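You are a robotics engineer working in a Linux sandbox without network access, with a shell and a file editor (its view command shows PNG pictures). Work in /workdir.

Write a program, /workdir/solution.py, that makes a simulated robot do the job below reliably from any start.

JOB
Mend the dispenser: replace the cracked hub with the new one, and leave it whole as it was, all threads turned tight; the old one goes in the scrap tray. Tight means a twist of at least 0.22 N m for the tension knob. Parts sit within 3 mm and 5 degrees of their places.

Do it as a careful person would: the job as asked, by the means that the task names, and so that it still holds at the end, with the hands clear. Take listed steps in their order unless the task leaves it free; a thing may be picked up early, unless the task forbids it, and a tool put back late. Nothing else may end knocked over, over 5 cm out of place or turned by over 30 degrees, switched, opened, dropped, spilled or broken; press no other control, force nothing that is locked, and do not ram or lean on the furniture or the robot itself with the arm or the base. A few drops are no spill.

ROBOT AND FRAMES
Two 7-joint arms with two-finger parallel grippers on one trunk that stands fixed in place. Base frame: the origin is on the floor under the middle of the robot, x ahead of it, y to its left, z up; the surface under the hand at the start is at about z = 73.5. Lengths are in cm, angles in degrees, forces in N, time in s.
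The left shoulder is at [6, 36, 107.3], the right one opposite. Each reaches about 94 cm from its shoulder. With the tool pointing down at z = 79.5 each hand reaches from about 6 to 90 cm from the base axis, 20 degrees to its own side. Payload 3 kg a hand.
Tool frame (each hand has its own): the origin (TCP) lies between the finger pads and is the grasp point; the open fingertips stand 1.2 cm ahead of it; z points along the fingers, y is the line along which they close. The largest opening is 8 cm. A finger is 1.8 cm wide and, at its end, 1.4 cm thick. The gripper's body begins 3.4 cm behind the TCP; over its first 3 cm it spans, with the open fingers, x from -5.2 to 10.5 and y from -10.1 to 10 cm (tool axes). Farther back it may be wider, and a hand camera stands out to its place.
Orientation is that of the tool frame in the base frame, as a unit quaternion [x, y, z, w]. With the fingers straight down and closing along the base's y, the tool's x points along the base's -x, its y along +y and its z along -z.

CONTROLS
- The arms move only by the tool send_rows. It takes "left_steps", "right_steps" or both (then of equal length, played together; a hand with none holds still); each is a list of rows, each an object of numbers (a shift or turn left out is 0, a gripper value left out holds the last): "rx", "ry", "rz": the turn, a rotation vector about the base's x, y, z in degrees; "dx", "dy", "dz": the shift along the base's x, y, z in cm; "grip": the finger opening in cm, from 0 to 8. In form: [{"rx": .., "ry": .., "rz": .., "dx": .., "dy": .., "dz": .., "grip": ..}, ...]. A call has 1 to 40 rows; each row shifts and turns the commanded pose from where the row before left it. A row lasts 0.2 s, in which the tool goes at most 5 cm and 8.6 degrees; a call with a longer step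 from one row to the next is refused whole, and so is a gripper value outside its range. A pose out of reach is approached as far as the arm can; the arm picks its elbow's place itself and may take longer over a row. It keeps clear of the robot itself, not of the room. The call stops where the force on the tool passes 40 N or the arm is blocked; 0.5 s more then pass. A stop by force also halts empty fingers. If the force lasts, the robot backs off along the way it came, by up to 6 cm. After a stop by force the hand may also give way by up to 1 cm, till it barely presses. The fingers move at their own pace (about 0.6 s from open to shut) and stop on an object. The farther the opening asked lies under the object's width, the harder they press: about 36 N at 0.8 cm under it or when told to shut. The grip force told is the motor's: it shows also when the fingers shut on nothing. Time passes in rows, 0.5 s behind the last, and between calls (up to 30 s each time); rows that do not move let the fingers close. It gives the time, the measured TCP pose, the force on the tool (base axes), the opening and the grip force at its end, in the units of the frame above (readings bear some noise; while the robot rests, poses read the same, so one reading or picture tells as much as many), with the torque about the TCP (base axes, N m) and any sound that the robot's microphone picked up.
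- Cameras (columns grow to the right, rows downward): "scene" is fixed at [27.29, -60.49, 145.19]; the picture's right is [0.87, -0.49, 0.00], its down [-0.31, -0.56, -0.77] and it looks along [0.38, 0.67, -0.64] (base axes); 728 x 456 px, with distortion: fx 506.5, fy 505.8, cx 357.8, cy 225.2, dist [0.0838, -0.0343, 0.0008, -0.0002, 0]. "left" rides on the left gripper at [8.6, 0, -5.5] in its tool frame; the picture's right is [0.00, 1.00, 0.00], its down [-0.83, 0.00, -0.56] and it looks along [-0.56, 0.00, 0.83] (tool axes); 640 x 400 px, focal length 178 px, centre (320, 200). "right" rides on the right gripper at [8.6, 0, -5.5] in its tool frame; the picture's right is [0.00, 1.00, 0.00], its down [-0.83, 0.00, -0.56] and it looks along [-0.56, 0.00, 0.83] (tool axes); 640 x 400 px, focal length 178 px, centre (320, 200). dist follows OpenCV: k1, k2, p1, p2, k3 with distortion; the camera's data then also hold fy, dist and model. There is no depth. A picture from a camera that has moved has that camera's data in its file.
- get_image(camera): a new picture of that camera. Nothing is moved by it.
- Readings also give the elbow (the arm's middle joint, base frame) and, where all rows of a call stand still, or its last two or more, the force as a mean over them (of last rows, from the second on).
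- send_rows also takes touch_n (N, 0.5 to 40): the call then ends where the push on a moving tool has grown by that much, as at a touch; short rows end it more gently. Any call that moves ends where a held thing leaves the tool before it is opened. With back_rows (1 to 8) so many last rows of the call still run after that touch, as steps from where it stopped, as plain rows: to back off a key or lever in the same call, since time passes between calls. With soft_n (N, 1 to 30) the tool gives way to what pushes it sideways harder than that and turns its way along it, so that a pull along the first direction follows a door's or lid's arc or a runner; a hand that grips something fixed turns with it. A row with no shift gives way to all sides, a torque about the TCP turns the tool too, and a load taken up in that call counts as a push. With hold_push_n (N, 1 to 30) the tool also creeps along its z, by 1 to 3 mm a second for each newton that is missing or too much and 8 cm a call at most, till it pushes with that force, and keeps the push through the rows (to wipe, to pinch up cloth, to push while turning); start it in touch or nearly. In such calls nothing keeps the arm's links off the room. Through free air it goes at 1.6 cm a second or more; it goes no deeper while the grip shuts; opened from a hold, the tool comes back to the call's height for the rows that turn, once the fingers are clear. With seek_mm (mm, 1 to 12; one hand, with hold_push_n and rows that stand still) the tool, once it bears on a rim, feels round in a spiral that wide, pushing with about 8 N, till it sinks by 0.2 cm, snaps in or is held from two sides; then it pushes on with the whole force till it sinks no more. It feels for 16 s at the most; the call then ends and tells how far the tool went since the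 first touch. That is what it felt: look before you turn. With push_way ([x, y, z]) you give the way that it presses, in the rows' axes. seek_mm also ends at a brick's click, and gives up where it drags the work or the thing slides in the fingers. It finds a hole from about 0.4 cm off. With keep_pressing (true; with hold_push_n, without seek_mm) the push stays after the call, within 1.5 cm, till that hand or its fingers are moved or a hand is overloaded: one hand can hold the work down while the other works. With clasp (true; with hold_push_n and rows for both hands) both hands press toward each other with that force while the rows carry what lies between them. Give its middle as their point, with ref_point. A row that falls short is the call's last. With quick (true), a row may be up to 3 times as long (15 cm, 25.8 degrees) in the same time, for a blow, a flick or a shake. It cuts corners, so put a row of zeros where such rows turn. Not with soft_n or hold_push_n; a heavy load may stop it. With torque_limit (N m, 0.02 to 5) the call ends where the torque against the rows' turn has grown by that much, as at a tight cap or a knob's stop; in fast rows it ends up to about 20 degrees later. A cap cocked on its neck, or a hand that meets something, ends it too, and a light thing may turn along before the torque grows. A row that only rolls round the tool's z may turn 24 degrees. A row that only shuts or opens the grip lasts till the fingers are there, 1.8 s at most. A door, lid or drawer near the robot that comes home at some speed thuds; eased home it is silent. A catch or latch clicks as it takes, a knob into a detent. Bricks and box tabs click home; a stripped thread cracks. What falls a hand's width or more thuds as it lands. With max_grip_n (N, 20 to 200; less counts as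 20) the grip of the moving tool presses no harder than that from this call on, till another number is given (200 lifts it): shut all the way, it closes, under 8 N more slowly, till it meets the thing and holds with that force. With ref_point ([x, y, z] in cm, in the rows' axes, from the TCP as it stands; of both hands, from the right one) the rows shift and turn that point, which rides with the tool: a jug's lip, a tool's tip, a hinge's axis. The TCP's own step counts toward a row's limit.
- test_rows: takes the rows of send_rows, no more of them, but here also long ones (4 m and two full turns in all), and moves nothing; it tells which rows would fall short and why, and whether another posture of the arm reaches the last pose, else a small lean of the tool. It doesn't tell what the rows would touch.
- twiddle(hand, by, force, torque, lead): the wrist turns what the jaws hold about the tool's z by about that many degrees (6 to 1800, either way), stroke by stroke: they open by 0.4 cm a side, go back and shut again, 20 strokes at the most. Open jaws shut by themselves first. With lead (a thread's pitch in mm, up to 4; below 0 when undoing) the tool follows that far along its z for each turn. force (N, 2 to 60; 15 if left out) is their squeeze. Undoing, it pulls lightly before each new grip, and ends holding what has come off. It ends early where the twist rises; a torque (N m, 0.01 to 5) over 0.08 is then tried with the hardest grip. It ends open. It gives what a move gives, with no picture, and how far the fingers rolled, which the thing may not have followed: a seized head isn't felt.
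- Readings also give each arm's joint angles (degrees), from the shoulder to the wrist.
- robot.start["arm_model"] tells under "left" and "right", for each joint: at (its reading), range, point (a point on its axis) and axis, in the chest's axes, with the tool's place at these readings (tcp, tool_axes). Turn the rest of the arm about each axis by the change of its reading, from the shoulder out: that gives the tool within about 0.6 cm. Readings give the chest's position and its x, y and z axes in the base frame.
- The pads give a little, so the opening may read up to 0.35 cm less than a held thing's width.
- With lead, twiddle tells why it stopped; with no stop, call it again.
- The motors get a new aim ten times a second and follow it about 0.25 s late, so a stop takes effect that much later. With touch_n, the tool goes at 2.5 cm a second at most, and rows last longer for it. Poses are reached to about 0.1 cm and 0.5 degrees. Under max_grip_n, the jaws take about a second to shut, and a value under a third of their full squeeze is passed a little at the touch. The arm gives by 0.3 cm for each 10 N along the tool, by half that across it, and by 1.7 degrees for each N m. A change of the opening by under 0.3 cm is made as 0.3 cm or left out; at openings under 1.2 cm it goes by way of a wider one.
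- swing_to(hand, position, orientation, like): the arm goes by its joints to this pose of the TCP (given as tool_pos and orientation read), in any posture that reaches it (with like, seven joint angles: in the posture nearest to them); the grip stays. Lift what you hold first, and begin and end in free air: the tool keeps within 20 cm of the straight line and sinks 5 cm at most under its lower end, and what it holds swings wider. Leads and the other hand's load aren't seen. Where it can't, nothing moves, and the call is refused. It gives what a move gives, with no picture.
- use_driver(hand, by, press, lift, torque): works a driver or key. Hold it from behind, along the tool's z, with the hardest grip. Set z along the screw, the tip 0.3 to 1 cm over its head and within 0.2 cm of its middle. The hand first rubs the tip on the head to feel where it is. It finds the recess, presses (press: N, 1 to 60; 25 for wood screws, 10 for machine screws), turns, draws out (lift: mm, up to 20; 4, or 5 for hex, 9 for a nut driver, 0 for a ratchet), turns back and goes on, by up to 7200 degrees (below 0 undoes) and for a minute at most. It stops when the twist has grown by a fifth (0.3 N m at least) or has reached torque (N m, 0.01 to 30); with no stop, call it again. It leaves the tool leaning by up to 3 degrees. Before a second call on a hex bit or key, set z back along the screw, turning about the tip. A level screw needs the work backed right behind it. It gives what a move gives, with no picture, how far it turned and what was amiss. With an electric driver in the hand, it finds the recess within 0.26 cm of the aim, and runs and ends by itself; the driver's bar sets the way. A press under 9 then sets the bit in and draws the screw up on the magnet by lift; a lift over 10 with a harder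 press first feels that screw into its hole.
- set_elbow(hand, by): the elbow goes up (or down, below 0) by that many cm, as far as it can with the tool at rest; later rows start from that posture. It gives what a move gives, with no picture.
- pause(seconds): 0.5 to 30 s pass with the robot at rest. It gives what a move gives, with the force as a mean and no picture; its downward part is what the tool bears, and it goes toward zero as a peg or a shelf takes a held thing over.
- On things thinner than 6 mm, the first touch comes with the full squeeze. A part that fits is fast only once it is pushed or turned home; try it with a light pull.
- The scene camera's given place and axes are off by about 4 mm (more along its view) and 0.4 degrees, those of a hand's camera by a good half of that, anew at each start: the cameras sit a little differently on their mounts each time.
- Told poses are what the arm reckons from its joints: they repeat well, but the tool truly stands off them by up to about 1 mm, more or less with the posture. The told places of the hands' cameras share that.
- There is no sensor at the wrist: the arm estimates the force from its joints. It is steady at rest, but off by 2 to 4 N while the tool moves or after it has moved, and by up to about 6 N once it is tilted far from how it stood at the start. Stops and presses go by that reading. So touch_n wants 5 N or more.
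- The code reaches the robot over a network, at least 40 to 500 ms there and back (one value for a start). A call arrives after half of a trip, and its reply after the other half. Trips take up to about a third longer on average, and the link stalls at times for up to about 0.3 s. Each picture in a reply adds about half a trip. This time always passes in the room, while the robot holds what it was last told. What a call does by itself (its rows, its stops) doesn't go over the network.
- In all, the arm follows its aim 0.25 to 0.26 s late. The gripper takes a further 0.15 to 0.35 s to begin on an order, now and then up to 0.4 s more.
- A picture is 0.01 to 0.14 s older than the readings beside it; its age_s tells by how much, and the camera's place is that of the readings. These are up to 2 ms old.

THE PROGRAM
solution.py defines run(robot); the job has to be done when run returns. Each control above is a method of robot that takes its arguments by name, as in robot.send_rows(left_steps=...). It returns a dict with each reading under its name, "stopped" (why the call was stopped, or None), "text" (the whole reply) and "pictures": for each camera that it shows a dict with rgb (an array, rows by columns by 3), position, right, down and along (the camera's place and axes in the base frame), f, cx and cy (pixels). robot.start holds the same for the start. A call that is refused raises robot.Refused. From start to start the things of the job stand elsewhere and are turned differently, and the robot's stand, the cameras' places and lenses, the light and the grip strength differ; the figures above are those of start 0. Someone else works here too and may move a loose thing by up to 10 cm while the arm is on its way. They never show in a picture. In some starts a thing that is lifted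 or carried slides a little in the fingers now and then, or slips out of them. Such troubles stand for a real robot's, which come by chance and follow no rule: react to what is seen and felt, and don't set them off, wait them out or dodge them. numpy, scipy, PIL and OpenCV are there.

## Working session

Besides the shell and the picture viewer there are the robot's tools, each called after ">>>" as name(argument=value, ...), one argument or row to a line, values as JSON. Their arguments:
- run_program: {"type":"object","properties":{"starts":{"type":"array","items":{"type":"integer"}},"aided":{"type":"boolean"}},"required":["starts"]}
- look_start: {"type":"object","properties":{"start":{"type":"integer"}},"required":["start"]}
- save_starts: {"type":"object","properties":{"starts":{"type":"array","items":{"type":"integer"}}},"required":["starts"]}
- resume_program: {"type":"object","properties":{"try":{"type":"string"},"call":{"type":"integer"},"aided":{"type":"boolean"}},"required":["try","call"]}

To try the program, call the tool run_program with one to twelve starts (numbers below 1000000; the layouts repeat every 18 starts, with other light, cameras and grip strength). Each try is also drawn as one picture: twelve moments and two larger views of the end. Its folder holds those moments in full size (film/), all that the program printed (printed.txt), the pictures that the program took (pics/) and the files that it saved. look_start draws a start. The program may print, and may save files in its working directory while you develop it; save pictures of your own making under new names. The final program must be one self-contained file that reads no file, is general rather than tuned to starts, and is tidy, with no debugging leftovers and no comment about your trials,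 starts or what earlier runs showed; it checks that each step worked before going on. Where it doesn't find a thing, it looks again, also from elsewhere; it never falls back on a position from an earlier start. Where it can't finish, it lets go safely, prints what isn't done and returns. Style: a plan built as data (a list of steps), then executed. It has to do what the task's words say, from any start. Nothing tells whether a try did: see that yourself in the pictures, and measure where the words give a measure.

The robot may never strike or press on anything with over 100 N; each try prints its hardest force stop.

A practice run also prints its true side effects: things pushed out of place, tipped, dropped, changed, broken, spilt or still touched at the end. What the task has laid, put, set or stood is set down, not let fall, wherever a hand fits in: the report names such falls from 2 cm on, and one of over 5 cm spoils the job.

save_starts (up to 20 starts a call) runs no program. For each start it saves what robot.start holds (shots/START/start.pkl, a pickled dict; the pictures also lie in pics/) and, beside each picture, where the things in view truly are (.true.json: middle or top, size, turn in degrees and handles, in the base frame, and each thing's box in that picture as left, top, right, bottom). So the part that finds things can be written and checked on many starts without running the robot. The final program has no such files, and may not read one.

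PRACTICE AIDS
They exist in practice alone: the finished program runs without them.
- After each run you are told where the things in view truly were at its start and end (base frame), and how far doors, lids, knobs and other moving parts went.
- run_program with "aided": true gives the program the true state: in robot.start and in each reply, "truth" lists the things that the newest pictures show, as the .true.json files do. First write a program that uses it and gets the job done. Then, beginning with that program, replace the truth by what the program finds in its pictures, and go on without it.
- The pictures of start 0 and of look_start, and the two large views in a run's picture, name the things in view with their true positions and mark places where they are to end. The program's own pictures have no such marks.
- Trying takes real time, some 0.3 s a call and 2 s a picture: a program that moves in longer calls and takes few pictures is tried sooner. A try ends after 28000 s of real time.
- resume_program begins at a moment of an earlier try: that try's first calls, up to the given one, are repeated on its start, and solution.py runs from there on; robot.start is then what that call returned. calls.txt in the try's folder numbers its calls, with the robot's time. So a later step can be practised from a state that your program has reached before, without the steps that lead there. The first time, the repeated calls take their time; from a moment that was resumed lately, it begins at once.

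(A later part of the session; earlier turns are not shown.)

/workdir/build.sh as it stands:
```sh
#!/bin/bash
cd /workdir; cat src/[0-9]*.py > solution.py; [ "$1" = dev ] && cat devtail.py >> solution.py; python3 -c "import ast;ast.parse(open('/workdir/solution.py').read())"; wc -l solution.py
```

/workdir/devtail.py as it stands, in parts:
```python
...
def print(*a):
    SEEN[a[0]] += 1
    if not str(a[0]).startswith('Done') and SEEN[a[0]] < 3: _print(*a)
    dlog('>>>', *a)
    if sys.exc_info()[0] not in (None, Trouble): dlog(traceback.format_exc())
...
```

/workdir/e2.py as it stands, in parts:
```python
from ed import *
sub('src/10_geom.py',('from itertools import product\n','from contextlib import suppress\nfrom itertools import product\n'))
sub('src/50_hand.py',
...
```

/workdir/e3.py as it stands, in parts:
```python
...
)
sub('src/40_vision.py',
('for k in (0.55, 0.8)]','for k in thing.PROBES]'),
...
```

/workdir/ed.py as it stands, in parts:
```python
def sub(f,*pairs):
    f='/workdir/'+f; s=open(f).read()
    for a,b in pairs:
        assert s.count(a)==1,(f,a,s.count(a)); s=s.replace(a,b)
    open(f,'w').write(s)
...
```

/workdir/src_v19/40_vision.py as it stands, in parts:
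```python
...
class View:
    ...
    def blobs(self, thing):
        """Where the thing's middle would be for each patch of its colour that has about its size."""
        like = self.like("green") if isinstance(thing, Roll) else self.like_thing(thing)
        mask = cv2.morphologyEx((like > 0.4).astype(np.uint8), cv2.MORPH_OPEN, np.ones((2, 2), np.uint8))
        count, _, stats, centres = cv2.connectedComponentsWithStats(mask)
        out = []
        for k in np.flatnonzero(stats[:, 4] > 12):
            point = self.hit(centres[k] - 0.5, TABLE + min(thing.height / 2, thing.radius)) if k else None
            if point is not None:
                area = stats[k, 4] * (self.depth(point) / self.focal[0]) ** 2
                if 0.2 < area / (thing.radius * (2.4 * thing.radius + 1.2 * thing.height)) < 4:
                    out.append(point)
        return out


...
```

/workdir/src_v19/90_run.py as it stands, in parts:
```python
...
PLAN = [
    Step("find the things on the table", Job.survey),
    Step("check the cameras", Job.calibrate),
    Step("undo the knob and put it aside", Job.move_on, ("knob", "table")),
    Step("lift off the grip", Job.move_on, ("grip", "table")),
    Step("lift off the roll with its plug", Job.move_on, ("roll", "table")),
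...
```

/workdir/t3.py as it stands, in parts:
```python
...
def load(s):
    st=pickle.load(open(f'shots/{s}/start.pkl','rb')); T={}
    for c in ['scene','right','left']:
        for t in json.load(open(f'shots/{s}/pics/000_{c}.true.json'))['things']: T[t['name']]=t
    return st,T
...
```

```bash
cd /workdir; cat src/80_job.py
```

```text
# ---------------------------------------------------------------- doing the job

class Job:
    """The skills that the steps of the plan call. Each raises Trouble where its check fails."""

    # Offsets from the rod, ahead of and beside the hand, at which a bore is tried in turn.
    AIMS = [heading(a) * r - [0.13, 0, 0] for r, a in [(0, 0)] + [(r, a) for r in (0.17, 0.32) for a in (180, 0, 90, 270)]]
    PITCH, TWIST = 0.15, 0.25

    def __init__(self, robot):
        self.bench = Bench(robot)
        self.first_views = [self.bench.view(*item) for item in robot.start["pictures"].items()]
        self.main, self.helper = self.bench.hands
        self.spots, self.lanes, self.detours = None, {}, defaultdict(list)
        self.knob_tight = True
        for hand in self.bench.hands:
            hand.rest = self.resting_place(hand) or hand.rest

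    # ---- getting about with an empty hand

    def resting_place(self, hand):
        """A pose at the side, where the arm hides least and its camera looks over the table."""
        sign = np.sign(hand.arm.shoulder[1])
        eye = next(v.eye for v in self.first_views if v.camera == "scene")
        rays = unit(np.array([[x, y, TABLE] for x in range(45, 90, 8) for y in range(-30, 50, 8)]) - eye)

        def hiding(bodies):
            to = bodies[..., :3] - eye
            return 3 * ((to ** 2).sum(-1)[..., None] - (to @ rays.T) ** 2 < bodies[..., 3:] ** 2).any(1).mean(1)

        poses = [Pose([x, sign * y, HOVER + z], tool_axes(sign * 120, -15)) for x in (38, 48) for y in (56, 62) for z in (0, 10)]
        return Planner(self.bench, hand).best_pose(poses, hiding)

    def withdraw(self, hand, level=HOVER):
        """Lift a hand to a level, or as near to that as the arm goes."""
        away, hand.clear = hand.aim.backed(0 if hand.clear else BACK), True
        if hand.pose.position[2] < level - 1:
            with suppress(Shortfall):
                hand.move(away, away.raised_to(level))

    def travel(self, hand, pose, q):
        """Swing to a pose high over the table, arriving in the posture q."""
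        planner = Planner(self.bench, hand)
        for level in HOVER + np.array([0, 8, 16]):
            self.withdraw(hand, level)
            high = pose.raised_to(level)
            end = hand.arm.solve(q, Pose.stack([high]), 8)[0][0]
            if planner.can_swing(hand.q, end):
                hand.swing(high, end)
                if level > pose.position[2] + 1:
                    hand.move(pose)
                return
        hand.fail(pose, "has no free way")

    def park(self, hand):
        if not hand.parked:
            self.travel(hand, *hand.rest)
            hand.parked = True

    def visit(self, hand, poses):
        """Go to the best of some poses; returns whether there was one."""
        self.park(self.bench.partner(hand))
        best = Planner(self.bench, hand).best_pose(poses)
        if best:
            self.travel(hand, best[0].raised_to(HOVER), best[1])
            if best[0].position[2] < HOVER:
                hand.move(best[0])
        return bool(best)

    def recover(self):
        """Open the empty hands and lift them clear."""
        for hand in self.bench.hands:
            if hand.load is None and not hand.parked:
                hand.grip(8)
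                self.withdraw(hand)

    # ---- looking

    def glance(self, hand):
        """Views from a hand and from the scene camera; stops the step if something has been moved."""
        views = [self.bench.view(hand.side), self.bench.view("scene")]
        if self.bench.review(views):
            raise Trouble("things are no longer where the move was planned for")
        return views[0]

    def look_for(self, thing):
        """Find a thing, from more and more points of view."""
        bench = self.bench
        if bench.search(thing, bench.all_views()):
            return
        points = np.array([(58, 20), (58, -15), (72, 5), (58, 45), (58, -40), (72, 30), (72, -22), (42, 0)], float)
        if thing.position is not None:
            points = points[np.argsort(np.linalg.norm(points - thing.position[:2], axis=1))]
        for x, y in points:
            hand = min(bench.hands, key=lambda h: abs(h.arm.shoulder[1] - y) - 30 * (not h.parked))
            if all(h.load is None for h in bench.hands):
                self.visit(hand, [Pose([x, y, HOVER + 2], tool_axes(a, 20)) for a in range(-180, 180, 30)])
            if bench.search(thing, [bench.view(hand.side), bench.view("scene")]):
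                return
        thing.mirages.clear()
        raise Trouble(f"the {thing.name} is nowhere to be seen")

    def inspect(self, part):
        """Look closely at a part from two sides, to be sure how it lies."""
        bench, views = self.bench, []
        for side in (60, -60):
            for height, hand in product((14, 24), (self.main, self.helper)):
                out = bearing(part.middle - hand.arm.shoulder)
                poses = [Pose(at_height(part.middle, TABLE + height) - heading(a) * tilt / 5, tool_axes(a, tilt))
                         for a in out + side + np.array([-30, 0, 30]) for tilt in (-15, 0, 15, 30)]
                if self.visit(hand, poses):
                    views.append(bench.view(hand.side))
                    break
        if not views or not bench.search(part, views, 14):
            part.place = "lost"
            part.mirages.append(part.middle)
            raise Trouble(f"the {part.name} is not where it seemed to be")
        part.inspected = True
        part.mirages.clear()

    def survey(self):
        """Find everything, and choose the hand that works at the dispenser."""
        bench = self.bench
        for thing in (bench.leaflet, bench.foot, bench.tray, bench.things["new hub"]):
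            if thing.position is None and not bench.search(thing, self.first_views):
                self.look_for(thing)
        self.main, self.helper = sorted(bench.hands, key=lambda h: np.linalg.norm(h.arm.shoulder - bench.foot.position))
        spots = np.array([[x, y, TABLE] for x in range(44, 84, 3) for y in range(-40, 54, 3)], float)
        rims = spots[:, None, None] + np.array([[r * heading(a) for a in (90, 180, 270)] for r in (6, 12, 18)])
        wood = np.max([v.sample(v.like("wood"), v.project(rims)) * v.inside(v.project(rims)) for v in self.first_views], 0)
        near_edge = wood.min(2) < 0.5
        self.spots = spots[~near_edge[:, 0]], 0.25 * near_edge[~near_edge[:, 0]].sum(1)

    def calibrate(self):
        """Look at the dispenser from several sides, to learn how the cameras sit on their mounts."""
        bench, hand, views = self.bench, self.main, []
        foot, hub, knob = bench.foot, bench.things["new hub"], bench.knob
        out = bearing(foot.position - hand.arm.shoulder)
        for side, tilt, back, height in ((180, 0, 0, 33), (90, 0, 0, 26), (270, 0, 0, 26), (50, 67, 9, 11), (-50, 67, 9, 11)):
            poses = [Pose(foot.position + UP * height - heading(a) * back, tool_axes(a, tilt))
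                     for a in out + side + np.array([-20, -10, 0, 10, 20])]
            if self.visit(hand, poses):
                views.append(bench.view(hand.side))
                if bench.review(views[-1:]):
                    raise Trouble("things were moved while the cameras were being checked")
        knob.axes = settle(knob, views, bench.others(knob), 1.0).axes
        stack = [bench.things[name] for name in ("foot", "plug", "grip", "knob")]
        bench.mounts[hand.side] = fit_mount([stack, [hub]], views, bench.others(), 1.0)
        if not bench.confirm(foot, views, 1.0):
            self.look_for(foot)
            raise Trouble("the views do not agree on where the dispenser stands")
        bench.confirm(bench.tray, views, 1.0)
        hub.inspected = bool(bench.confirm(hub, views, 1.0)) and hub.tilt < 10
        bench.mounts["scene"] = fit_mount([stack, [hub], [bench.tray]], [bench.view("scene")], bench.others(), 0.15)
        for name, part, ignored in (("rod", bench.scrap, bench.stack()[1:]), (hub.name, hub, [])):
            planner = Planner(bench, hand, part, ignored)
            for pick in (planner.picks(True) or planner.picks(False))[:1]:
                self.keep_free(name, pick.pose)

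    # ---- choosing a way

    def keep_free(self, name, pose):
        """Note the room that a hand needs to come to something, so that nothing is put there."""
        self.lanes[name] = np.vstack([pose.backed(by).place(hand_spheres(8)) for by in (0, 7, 14)])

    def spots_for(self, part, hand):
        """Spots on the table that the hand reaches, and from which the part can go on to where it belongs."""
        bench, scrap = self.bench, part is self.bench.scrap
        taker = min(bench.hands, key=lambda h: np.linalg.norm(h.arm.shoulder - bench.tray.position)) if scrap else self.main
        lanes = [lane for name, lane in self.lanes.items() if name != part.name]
        spots, cost = self.spots
        if hand is not taker:
            cost = cost + 2 * squeeze(-np.linalg.norm((spots - hand.arm.shoulder)[:, :2], axis=1), -86, -68)
        for stop in self.detours[part.name]:
            cost = cost + 1.5 * ramp(-np.linalg.norm(spots - stop, axis=1), -16, -8)
        return Planner(bench, taker, part).free_spots(spots, cost, lanes, not scrap)

    def plan_put(self, hand, part, place, q, start, held, width, spots=None):
        tray, planner = self.bench.tray, Planner(self.bench, hand, part)
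        if place == "rod":
            able = hand is self.main and (part is not self.bench.knob or self.bench.can_twiddle(held))
            return planner.put_on_rod(q, start, held, width) if able else None
        if place == "tray":
            return planner.put_down(q, start, held, width, [(tray.position, 0)], TABLE + Tray.FLOOR, [tray])
        return planner.put_down(q, start, held, width, spots or self.spots_for(part, hand))

    def choose(self, part, goal):
        """The best pick, if any, and where it leads: straight to the goal, or else to a better spot on the table."""
        best = np.inf, None, None
        for place in dict.fromkeys([goal, "table"]):
            detour = 2.0 * (place != goal) * (1 + len(self.detours[part.name]))
            if place == "rod" and part.tilt > 10 or best[0] < detour + 0.3:
                continue
            fitting = "rod" in (place, part.place)
            for hand in [self.main] if fitting else [self.main, self.helper]:
                picks = Planner(self.bench, hand, part).picks(fitting)
                spots = self.spots_for(part, hand) if picks and place == "table" else None
                for pick in picks:
                    cost = pick.cost + detour + 0.7 * (hand is self.helper)
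                    if cost + 0.5 > best[0]:
                        break
                    held = pick.pose.inner(part.pose)
                    put = self.plan_put(hand, part, place, pick.q_onward, pick.onward, held, pick.grasp.width, spots)
                    if put and cost + put.cost < best[0]:
                        best = cost + put.cost, pick, place
        return best[1:]

    # ---- taking

    def reach(self, part, pick):
        """Bring the open jaws around a part, aiming by what the hand sees on its way."""
        bench, hand = self.bench, pick.hand
        anchor = bench.foot if part.place == "rod" else part
        planned, lean = anchor.middle, part.axis

        def aim(view):
            if bench.confirm(anchor, [view]) is False:
                anchor.place = "lost"
            if anchor.place == "lost" or np.linalg.norm(anchor.middle - planned) > 2:
                hand.fail(pick.pose, f"does not find the {anchor.name} where it was")
            veer = bearing(part.axis) - bearing(lean) if 10 < part.tilt < 170 else 0
            return grasp_pose(part, pick.grasp, pick.pose.azimuth + veer)

        self.park(bench.partner(hand))
        self.travel(hand, pick.pose.backed(BACK).raised_to(HOVER), pick.q_hover)
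        hand.move(aim(self.glance(hand)).backed(BACK), grip=pick.grasp.width + 3.5)
        pose = aim(bench.view(hand.side))
        hand.clear = False
        hand.move(pose.backed(1.5), step=0.5, touch_n=9)
        hand.move(pose, step=0.25, touch_n=7)
        if np.linalg.norm(hand.pose.position - pose.position) > 0.4:
            hand.fail(pose, f"met something on its way to the {part.name}")

    def take(self, part, pick):
        hand, on_rod = pick.hand, part.place == "rod"
        self.reach(part, pick)
        if on_rod and part.fitting.angle > 30:
            self.bench.rod_azimuth = pick.pose.azimuth
        hand.hold(part, pick.grasp.width)
        self.lanes.pop(part.name, None)
        if on_rod and part is self.bench.knob:
            self.unscrew(hand, part)

    def drag_clear(self, part):
        """Draw a part that can't be taken where it lies away from its neighbours."""
        hands = self.bench.hands if part.place == "table" else []
        pick = min((p for hand in hands for p in Planner(self.bench, hand, part).drags()), key=lambda p: p.cost, default=None)
        if pick is None:
            part.place = "lost"
            raise Trouble(f"no way was found to move the {part.name}")
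        self.reach(part, pick)
        hand, shift, part.place = pick.hand, pick.onward.position - pick.pose.position, "lost"
        hand.grip(0)
        hand.move(hand.aim.shifted(shift + UP * 0.3), step=0.5, touch_n=12)
        part.position = part.position + shift
        self.recover()

    def unscrew(self, hand, knob):
        """Take the knob off its thread; the hand ends holding it over the rod.

        While the knob is stiff the hand bears down on it, or the free foot would turn along.
        """
        hand.load, knob.place, self.knob_tight, wrist = None, "rod", False, hand.q[6]
        stiff = True
        for _ in range(6):
            if stiff:
                hand.grip(0)
                hand.press_and_turn(-48, 4)
            text = hand.twiddle(-1000, self.TWIST, -10 * self.PITCH)["text"]
            stiff = "rose to the torque" in text
            if "come off" in text:
                knob.adopt(Pose(hand.pose.position - UP * knob.fitting.height, np.eye(3)))
                hand.hold(knob, knob.fitting.width)
                self.lift(hand)
                return hand.roll_to(wrist)
        knob.place = "lost"
        raise Trouble("the knob does not come off its thread")

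    def lift(self, hand):
        """Raise the held part straight up, off the rod or off the table."""
        part, foot = hand.load, self.bench.foot
        if np.linalg.norm((part.position - foot.position)[:2]) < 2:
            rise = TABLE + ROD_TIP + 2 - part.position[2]
            if rise > 0.3 and hand.move(hand.aim.shifted(UP * rise), step=0.5, touch_n=14):
                raise Trouble(f"the {part.name} sticks on the rod")
        elif part.position[2] < TABLE + 4.5:
            hand.move(hand.aim.shifted(UP * 5), step=1)

    # ---- putting

    def check_load(self, hand, view):
        if self.bench.measure_load(hand, view):
            raise Trouble(f"the {hand.load.name} has slid in the jaws")

    def lower(self, hand, pose, drag=1):
        """Lower the held part towards a pose until it rests on something; returns how far above the pose."""
        for force in (6, 9):
            if hand.pose.position[2] < pose.position[2] + 0.9 or not hand.move(pose.shifted(UP * 0.7), step=0.5, touch_n=force + drag):
                if not hand.move(pose.shifted(-UP * 7), step=0.15, touch_n=force):
                    raise Trouble(f"the {hand.load.name} finds nothing to rest on")
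            if hand.pose.position[2] < pose.position[2] + 0.3:
                break
        return hand.pose.position[2] - pose.position[2]

    def let_go(self, hand, place):
        hand.release(place)
        hand.move(hand.aim.backed(BACK), step=1.2)
        hand.clear = True

    def set_down(self, hand, put, place):
        """Bring the held part down on the table or in the tray."""
        bench, part = self.bench, hand.load
        hand.move(*put.route[:-1], step=2)
        self.check_load(hand, self.glance(hand))
        pose = holding_pose(hand.grasp, put.spot, put.route[-1].azimuth)
        if self.lower(hand, pose) > 1.3:
            hand.fail(pose, f"found something in the way of the {part.name}")
        self.let_go(hand, place)
        part.adopt(part.resting(part.middle, part.nearest_rest(put.spot.tilt), bearing(part.axis), bench.tray.floor(part.middle)))
        if bench.confirm(part, [bench.view(hand.side)]) is False or (place == "tray") != bench.tray.holds(part.middle):
            part.place = "lost"
            raise Trouble(f"the {part.name} did not stay where it was put")
        if place == "table":
            part.inspected = put.spot.tilt < 12
            self.keep_free(part.name, pose)

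    def over_tip(self, hand, put):
        """Carry the held part past a look at the foot to just over the rod."""
        bench, foot = self.bench, self.bench.foot
        planned = foot.position
        hand.move(*put.route[:-3], step=2)
        view = self.glance(hand)
        if bench.confirm(foot, [view], 1.0, 0.5 * (hand.load.fitting.angle > 30)) is False:
            foot.place = "lost"
        if foot.place == "lost" or np.linalg.norm(foot.position - planned) > 2:
            raise Trouble("the foot of the dispenser is not where it was")
        self.check_load(hand, view)
        hand.move(put.route[-3], self.pose_on_rod(hand, put, ROD_TIP + 2), step=2)
        self.check_load(hand, self.glance(hand))

    def pose_on_rod(self, hand, put, level, aim=np.zeros(3)):
        """The tool's pose that has the held part around the rod at that level, or off it by an aim."""
        azimuth = put.route[-1].azimuth
        target = hand.load.at(self.bench.foot.point(level) + turn(UP * np.radians(azimuth)) @ aim, np.eye(3))
        return holding_pose(hand.grasp, target, azimuth)

    def plug_rides_up(self, hand):
        """Whether the rod has missed the bore of the loose plug and is lifting it out of the roll."""
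        view, plug = self.bench.view(hand.side), self.bench.plug
        fitted, share = fit_held(plug, view, hand.pose)
        return share < 0.4 or fitted.position[2] > plug.position[2] + 0.3 or angle_between(fitted.axis, plug.axis) > 4

    def enters(self, hand, put, mouth, aim):
        """Feel the bore of the held part over the tip of the rod; returns whether that has gone in."""
        plugged = hand.load.plugged
        for depth in (1.2, 2.2, 3.4)[:3 if plugged else 1]:
            if hand.move(self.pose_on_rod(hand, put, mouth - depth, aim), step=0.15, touch_n=6) or plugged and self.plug_rides_up(hand):
                return False
        return True

    def seat(self, hand, put):
        """Lower the held part along the rod to its seat. The roll, with its wide bore, may have to be swung onto the hub."""
        part, held = hand.load, hand.grasp
        top, back = held.position + held.axes[:, 2] * part.height, np.copysign(1, grasp_angle(held) - part.fitting.angle)
        for swing in (0, 4, 8, -4, -8) if part is self.bench.roll else (0,):
            if swing:
                spin, level = turn([0, np.radians(swing * back), 0]), part.position[2] - TABLE
                hand.grasp = Pose(top + spin @ (held.position - top), spin @ held.axes)
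                hand.move(self.pose_on_rod(hand, put, level + 0.8), step=0.3, degrees=2)
            above = self.lower(hand, self.pose_on_rod(hand, put, part.seat), 7)
            if -1 < above < 0.45:
                return
        raise Trouble(f"the {part.name} comes to rest {above:.1f} cm off its seat")

    def thread(self, hand, put):
        """Bring the held part over the tip of the rod and down to its seat."""
        bench, part = self.bench, hand.load
        self.over_tip(hand, put)
        mouth = ROD_TIP - Plug.IN_ROLL * part.plugged
        for aim in [np.zeros(3)] if part is bench.knob else self.AIMS:
            if hand.move(self.pose_on_rod(hand, put, mouth + 0.8, aim), step=0.4, touch_n=7):
                raise Trouble(f"the {part.name} met the rod too soon")
            self.check_load(hand, bench.view(hand.side))
            hand.move(self.pose_on_rod(hand, put, mouth + 0.5, aim), step=0.3)
            if part is bench.knob:
                self.lower(hand, self.pose_on_rod(hand, put, mouth, aim))
                return self.screw_on(hand, part)
            if self.enters(hand, put, mouth, aim):
                break
            hand.move(hand.aim.shifted(UP * (TABLE + mouth + 0.8 - part.position[2])), step=0.5)
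        else:
            raise Trouble(f"the {part.name} does not go over the tip of the rod")
        self.seat(hand, put)
        self.let_go(hand, "rod")
        part.axes = np.eye(3)
        if part.fitting.angle > 30:
            bench.rod_azimuth = put.route[-1].azimuth
        view = bench.view(hand.side)
        bench.confirm(bench.foot, [view], 0.5)
        if bench.shows(bench.plug if part.plugged else part, [view]) is False:
            part.place = "lost"
            raise Trouble(f"the {part.name} is not to be seen on its seat")

    def screw_on(self, hand, knob):
        """Twiddle the knob, which rests on the tip, until the twist has risen; then bear down and turn it home."""
        hand.load, knob.place, knob.axes = None, "lost", np.eye(3)
        turned, home = 0.0, False
        while not home and turned < 5000:
            reply = hand.twiddle(900, self.TWIST, 10 * self.PITCH)
            turned += max(reply["fingers rolled"], 400)
            if "rose to the torque" in reply["text"]:
                hand.grip(0)
                home = hand.press_and_turn(18, 1.5, torque_limit=2 * self.TWIST) or reply["fingers rolled"] < 10
        hand.grip(7)
        hand.move(hand.aim.backed(BACK), step=1.2)
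        hand.clear = True
        if not home:
            raise Trouble("the knob does not come tight")
        knob.place = "rod"
        if abs(self.knob_level(hand) - knob.seat) > 0.4:
            raise Trouble("the knob is fast, but not down on the grip")
        self.knob_tight = True

    def knob_level(self, hand):
        """The height of the knob over the table, as seen from the side."""
        bench = self.bench
        self.visit(hand, [Pose(bench.foot.point(19) - heading(a) * 13, tool_axes(a, 67)) for a in range(-180, 180, 20)])
        view = bench.view(hand.side)
        fitted, share = fit(bench.knob, [view], bench.others(bench.knob), (0.03, 0.03, 1, 0, 0, 0), 1.2)
        return fitted.position[2] - TABLE if share > 0.3 else np.inf

    def move_on(self, name, goal):
        """Take a part one move nearer to its goal; returns whether it is there."""
        bench = self.bench
        part = bench.things[name]
        for thing in bench.things.values():
            if thing.place == "lost" and thing in (bench.foot, part):
                self.look_for(thing)
            elif thing.place == "lost":
                bench.search(thing, bench.all_views())
        if bench.bearer(part).place == goal and (part is not bench.knob or goal == "table" or self.knob_tight):
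            return True
        hand, place = next((h for h in bench.hands if h.load is part), None), goal
        if hand is None:
            if part.place == "table" and not part.inspected:
                self.inspect(part)
                return False
            pick, place = self.choose(part, goal)
            if pick is None:
                self.drag_clear(part)
                return False
            hand = pick.hand
            self.take(part, pick)
        self.lift(hand)
        bench.measure_load(hand, bench.view(hand.side))
        for place in dict.fromkeys([place, "table"]):
            put = self.plan_put(hand, part, place, hand.q, hand.aim, hand.grasp, hand.width)
            if put:
                self.thread(hand, put) if place == "rod" else self.set_down(hand, put, place)
                self.detours[name] += [part.position] * (place != goal)
                return place == goal
        raise Trouble(f"no way was found to put the {part.name} down")

    def empty_hands(self):
        return all(self.move_on(hand.load.name, "table") for hand in self.bench.hands if hand.load is not None)

    def stand_back(self):
        for hand in sorted(self.bench.hands, key=lambda h: h.pose.position[2]):
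            if hand.load is None:
                self.park(hand)
```

```bash
cd /workdir; cat src/90_run.py
```

```text
# ---------------------------------------------------------------- the plan

Step = namedtuple("Step", "text skill arguments", defaults=[()])

PLAN = [
    Step("find the things on the table", Job.survey),
    Step("check the cameras", Job.calibrate),
    Step("undo the knob and put it aside", Job.move_on, ("knob", "table")),
    Step("lift off the grip", Job.move_on, ("grip", "table")),
    Step("lift off the roll with its plug", Job.move_on, ("roll", "table")),
    Step("put the cracked hub in the scrap tray", Job.move_on, ("cracked hub", "tray")),
    Step("fit the new hub", Job.move_on, ("new hub", "rod")),
    Step("fit the roll", Job.move_on, ("roll", "rod")),
    Step("fit the plug", Job.move_on, ("plug", "rod")),
    Step("fit the grip", Job.move_on, ("grip", "rod")),
    Step("screw the knob on tight", Job.move_on, ("knob", "rod")),
]
ENDING = [
    Step("lift the empty hands clear", Job.recover),
    Step("put down what is still held", Job.empty_hands),
    Step("take the hands away", Job.stand_back),
]
TRIES = 30


def carry_out(job, step):
    """Try a step until it is done; a skill returns False where it needs another go."""
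    troubled = False
    for _ in range(TRIES):
        try:
            if troubled:
                job.recover()
            troubled = False
            if step.skill(job, *step.arguments) is not False:
                print(f"Done: {step.text}.")
                return True
        except (Trouble, ValueError, ArithmeticError, LookupError) as trouble:
            print(f"While trying to {step.text}: {trouble}.")
            troubled = True
    return False


def run(robot):
    job = Job(robot)
    left = list(PLAN)
    while left and carry_out(job, left[0]):
        left.pop(0)
    left += [step for step in ENDING if not carry_out(job, step)]
    if left:
        print("Not done: " + "; ".join(step.text for step in left) + ".")
```

```bash
cd /workdir; cp -r src src_v19; ./build.sh; python3 - <<'E'
import ast,re,collections
src=open('solution.py').read()
t=ast.parse(src)
names=collections.Counter(re.findall(r'[A-Za-z_]\w*',src))
for n in ast.walk(t):
    if isinstance(n,(ast.FunctionDef,ast.ClassDef)) and names[n.name]<2 and not n.name.startswith('__'): print('unused def',n.name)
    if isinstance(n,ast.Name) and isinstance(n.ctx,ast.Store) and names[n.id]<2: print('unused name',n.id,n.lineno)
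    if isinstance(n,ast.Attribute) and isinstance(n.ctx,ast.Store) and names[n.attr]<2: print('unused attr',n.attr,n.lineno)
    if isinstance(n,ast.FunctionDef):
        used={m.id for m in ast.walk(n) if isinstance(m,ast.Name) and isinstance(m.ctx,ast.Load)}
        for a in n.args.args:
            if a.arg not in used and a.arg!='self': print('unused arg',n.name,a.arg)
        for m in ast.walk(n):
            if isinstance(m,ast.Name) and isinstance(m.ctx,ast.Store) and m.id not in used and m.id!='_': print('unused local',n.name,m.id,m.lineno)
print('longest line',max(map(len,src.splitlines())))
E
grep -n -i -E "truth|open\(|pickle|debug|trial|start [0-9]|imwrite|\.save|import os|sleep" solution.py; head -12 solution.py; grep -n -B3 -A1 "^# -------" solution.py | cut -c1-90 | head -60
```

```text
1994 solution.py
unused def run
unused arg floor point
unused local blobs count 687
longest line 138
import copy
from collections import defaultdict, namedtuple
from contextlib import suppress
from itertools import product

import cv2
import numpy as np
from scipy.spatial.transform import Rotation

UP = np.array([0.0, 0.0, 1.0])
TABLE = 73.5
ROD_TIP = 19.6
13-HOVER = TABLE + 33
14-
15-
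16:# ---------------------------------------------------------------- geometry
17-
--
121-        return [self.towards(other, k / count) for k in range(1, count + 1)]
122-
123-
124:# ---------------------------------------------------------------- model of an arm
125-
--
233-            q = np.clip(q + np.degrees(step), self.low, self.high)
234-
235-
236:# ---------------------------------------------------------------- the things
237-
--
480-    return things
481-
482-
483:# ---------------------------------------------------------------- seeing
484-
--
881-        results.append((0.5 * score + share + 0.12 * (pose.tilt < 10) / max(weight, 0.
882-    return max(results, key=lambda r: r[0])[1:]
883-
884:# ---------------------------------------------------------------- driving a hand
885-
--
1016-        self.grip(self.held_width + 2)
1017-
1018-
1019:# ---------------------------------------------------------------- what is known of t
1020-
--
1187-        return angle_between(held.axes[:, 2], -UP) < 4 and np.hypot(off[0], off[1]) <
1188-
1189-
1190:# ---------------------------------------------------------------- planning moves
1191-
--
1470-        return found[:8]
1471-
1472-
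1473:# ---------------------------------------------------------------- doing the job
1474-
--
1942-                self.park(hand)
1943-
1944-
1945:# ---------------------------------------------------------------- the plan
1946-
```

```bash
cd /workdir; python3 - <<'E'
from ed import sub
sub('src/40_vision.py',("count, _, stats, centres = cv2.connectedComponentsWithStats(mask)","stats, centres = cv2.connectedComponentsWithStats(mask)[2:]"))
s=open('src/40_vision.py').read().rstrip('\n')+'\n\n\n'; open('src/40_vision.py','w').write(s)
s=open('src/10_geom.py').read()
if not s.startswith('"""'):
    s='''"""Mend the film dispenser: take its stack off the rod, swap the cracked hub for the new one, and build it up again.

The things are found by fitting their outlines to the pictures, each move is planned on a model of the arms,
and PLAN, at the end of this file, lists the steps. Lengths are in cm and angles in degrees.
"""
'''+s
    open('src/10_geom.py','w').write(s)
E
./build.sh; ls runs/026_start57; tail -22 runs/026_start57/calls.txt | cut -c1-200; cat rl.py | head -30
```

```text
2000 solution.py
calls.txt
dev.txt
film
film.png
log.pkl
pics
printed.txt
solution.py
203 517.3 s get_image
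204 517.5 s get_image
205 519.2 s send_rows
206 519.3 s get_image
207 519.5 s get_image
208 521.2 s send_rows
209 521.3 s get_image
210 522.5 s send_rows
211 524.2 s send_rows
212 580.2 s twiddle
213 652.8 s twiddle
214 654.5 s send_rows
215 656.7 s send_rows
216 657.9 s send_rows
217 659.5 s send_rows
218 661.4 s send_rows
219 665.1 s swing_to
220 666.9 s send_rows
221 667.0 s get_image
222 668.4 s send_rows
223 670.9 s send_rows
224 675.3 s swing_to
# load a run's log: views with hand state
from dev import *
def load_log(run):
    L=pickle.load(open(f'runs/{run}/log.pkl','rb')); st=L[0][2]
    arms={h:Arm(st['arm_model'][h],np.array(st['chest position']),st['chest axes']) for h in('left','right')}
    out={};last=st
    for n,(name,kw,r) in enumerate(L):
        if name=='get_image':
            c=kw['camera']; out[n]=(c,r,last)
        else: last=r
    def view(n,mount=np.zeros(6)):
        c,r,last=out[n]; p=dict(r['pictures'][c]); p['rgb']=cv2.imdecode(p['rgb'],1)
        S=[];F=np.zeros((0,4)); tool=None
        for h in arms:
            P=Pose(last[h+'_tool_pos'],Rotation.from_quat(last[h+'_orientation']).as_matrix()); w=last[h+'_gripper_width']
            if h==c:
                tool=camera_pose(p).outer(Hand.CAMERA.inner(Pose(np.zeros(3),np.eye(3)))); F=tool.place(finger_spheres(w))
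            else: S+=[arms[h].body(last[h+'_joint angles'])[0],P.place(hand_spheres(w))]
        v=View(p,c,np.vstack(S),mount,F); v.tool=tool; v.truth={t['name']:t for t in r.get('truth',[])}; v.n=n; v.q=last.get(c+'_joint angles'); v.w=last.get(c+'_gripper_width')
        return v
    return out,view
TN = {'foot': 'dispenser foot', 'new hub': 'hub', 'roll': 'green film roll', 'plug': 'black roll plug', 'grip': 'dispenser grip', 'knob': 'tension knob', 'cracked hub': 'cracked hub', 'tray': 'scrap tray'}
def true_things(v):
    X=make_things(); out={}
    for n,k in TN.items():
        t=v.truth.get(k)
        if t and 'centre' in t:
            x=X[n]; x.axes=turn(UP*np.radians(t['yaw'])) if n=='tray' else np.eye(3); x.position=np.array(t['centre'])-UP*(9.8 if n=='foot' else x.height/2)
            if n in('foot','tray'): x.position[2]=TABLE
            out[n]=x
```

```bash
cd /workdir; python3 - <<'E'
import pickle,glob,re
for d in sorted(glob.glob('runs/026_*')):
    L=pickle.load(open(d+'/log.pkl','rb'))
    k=max(i for i,(n,kw,r) in enumerate(L) if n=='twiddle')
    h=L[k][1]['hand']
    line=[l for l in L[k][2]['text'].splitlines() if 'torque' in l or 'twist' in l]
    out=[]
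    for n,kw,r in L[k+1:k+4]:
        out.append((round(r[h+'_moment'][2],2), (r['stopped'] or '')[:50]))
    print(d[-7:],h,L[k][2].get('fingers rolled'),out)
print(line)
E
```

```text
start57 left 833.0 [(-0.13, ''), (-0.26, 'stopped in row 8 (left hand): the torque grew by t'), (-0.14, '')]
start58 left 825.0 [(0.0, ''), (-0.11, 'stopped in row 8 (left hand): the torque grew by t'), (0.08, '')]
start59 left 830.0 [(0.1, ''), (-0.15, 'stopped in row 13 (left hand): the torque grew by '), (0.1, '')]
start60 left 825.0 [(-0.09, ''), (-0.43, 'stopped in row 15 (left hand): the torque grew by '), (-0.1, '')]
start61 left 825.0 [(0.0, ''), (-0.25, 'stopped in row 15 (left hand): the torque grew by '), (0.02, '')]
start62 left 833.0 [(0.15, ''), (-0.19, 'stopped in row 12 (left hand): the torque grew by '), (0.11, '')]
start63 left 827.0 [(0.08, ''), (-0.14, 'stopped in row 10 (left hand): the torque grew by '), (-0.07, '')]
start64 left 182.0 [(0.12, ''), (0.12, 'stopped in row 9 (left hand): the torque grew by t'), (0.15, '')]
start65 left 832.0 [(0.0, ''), (-0.01, 'stopped in row 11 (left hand): the torque grew by '), (0.05, '')]
start66 left 825.0 [(0.11, ''), (-0.12, 'stopped in row 11 (left hand): the torque grew by '), (0.13, '')]
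start67 right 792.0 [(-0.24, ''), (-0.24, 'stopped in row 12 (right hand): the torque grew by'), (-0.16, '')]
start68 left 834.0 [(0.09, ''), (-0.16, 'stopped in row 8 (left hand): the torque grew by t'), (-0.01, '')]
['stopped: the twist at the wrist rose to the torque asked for']
```

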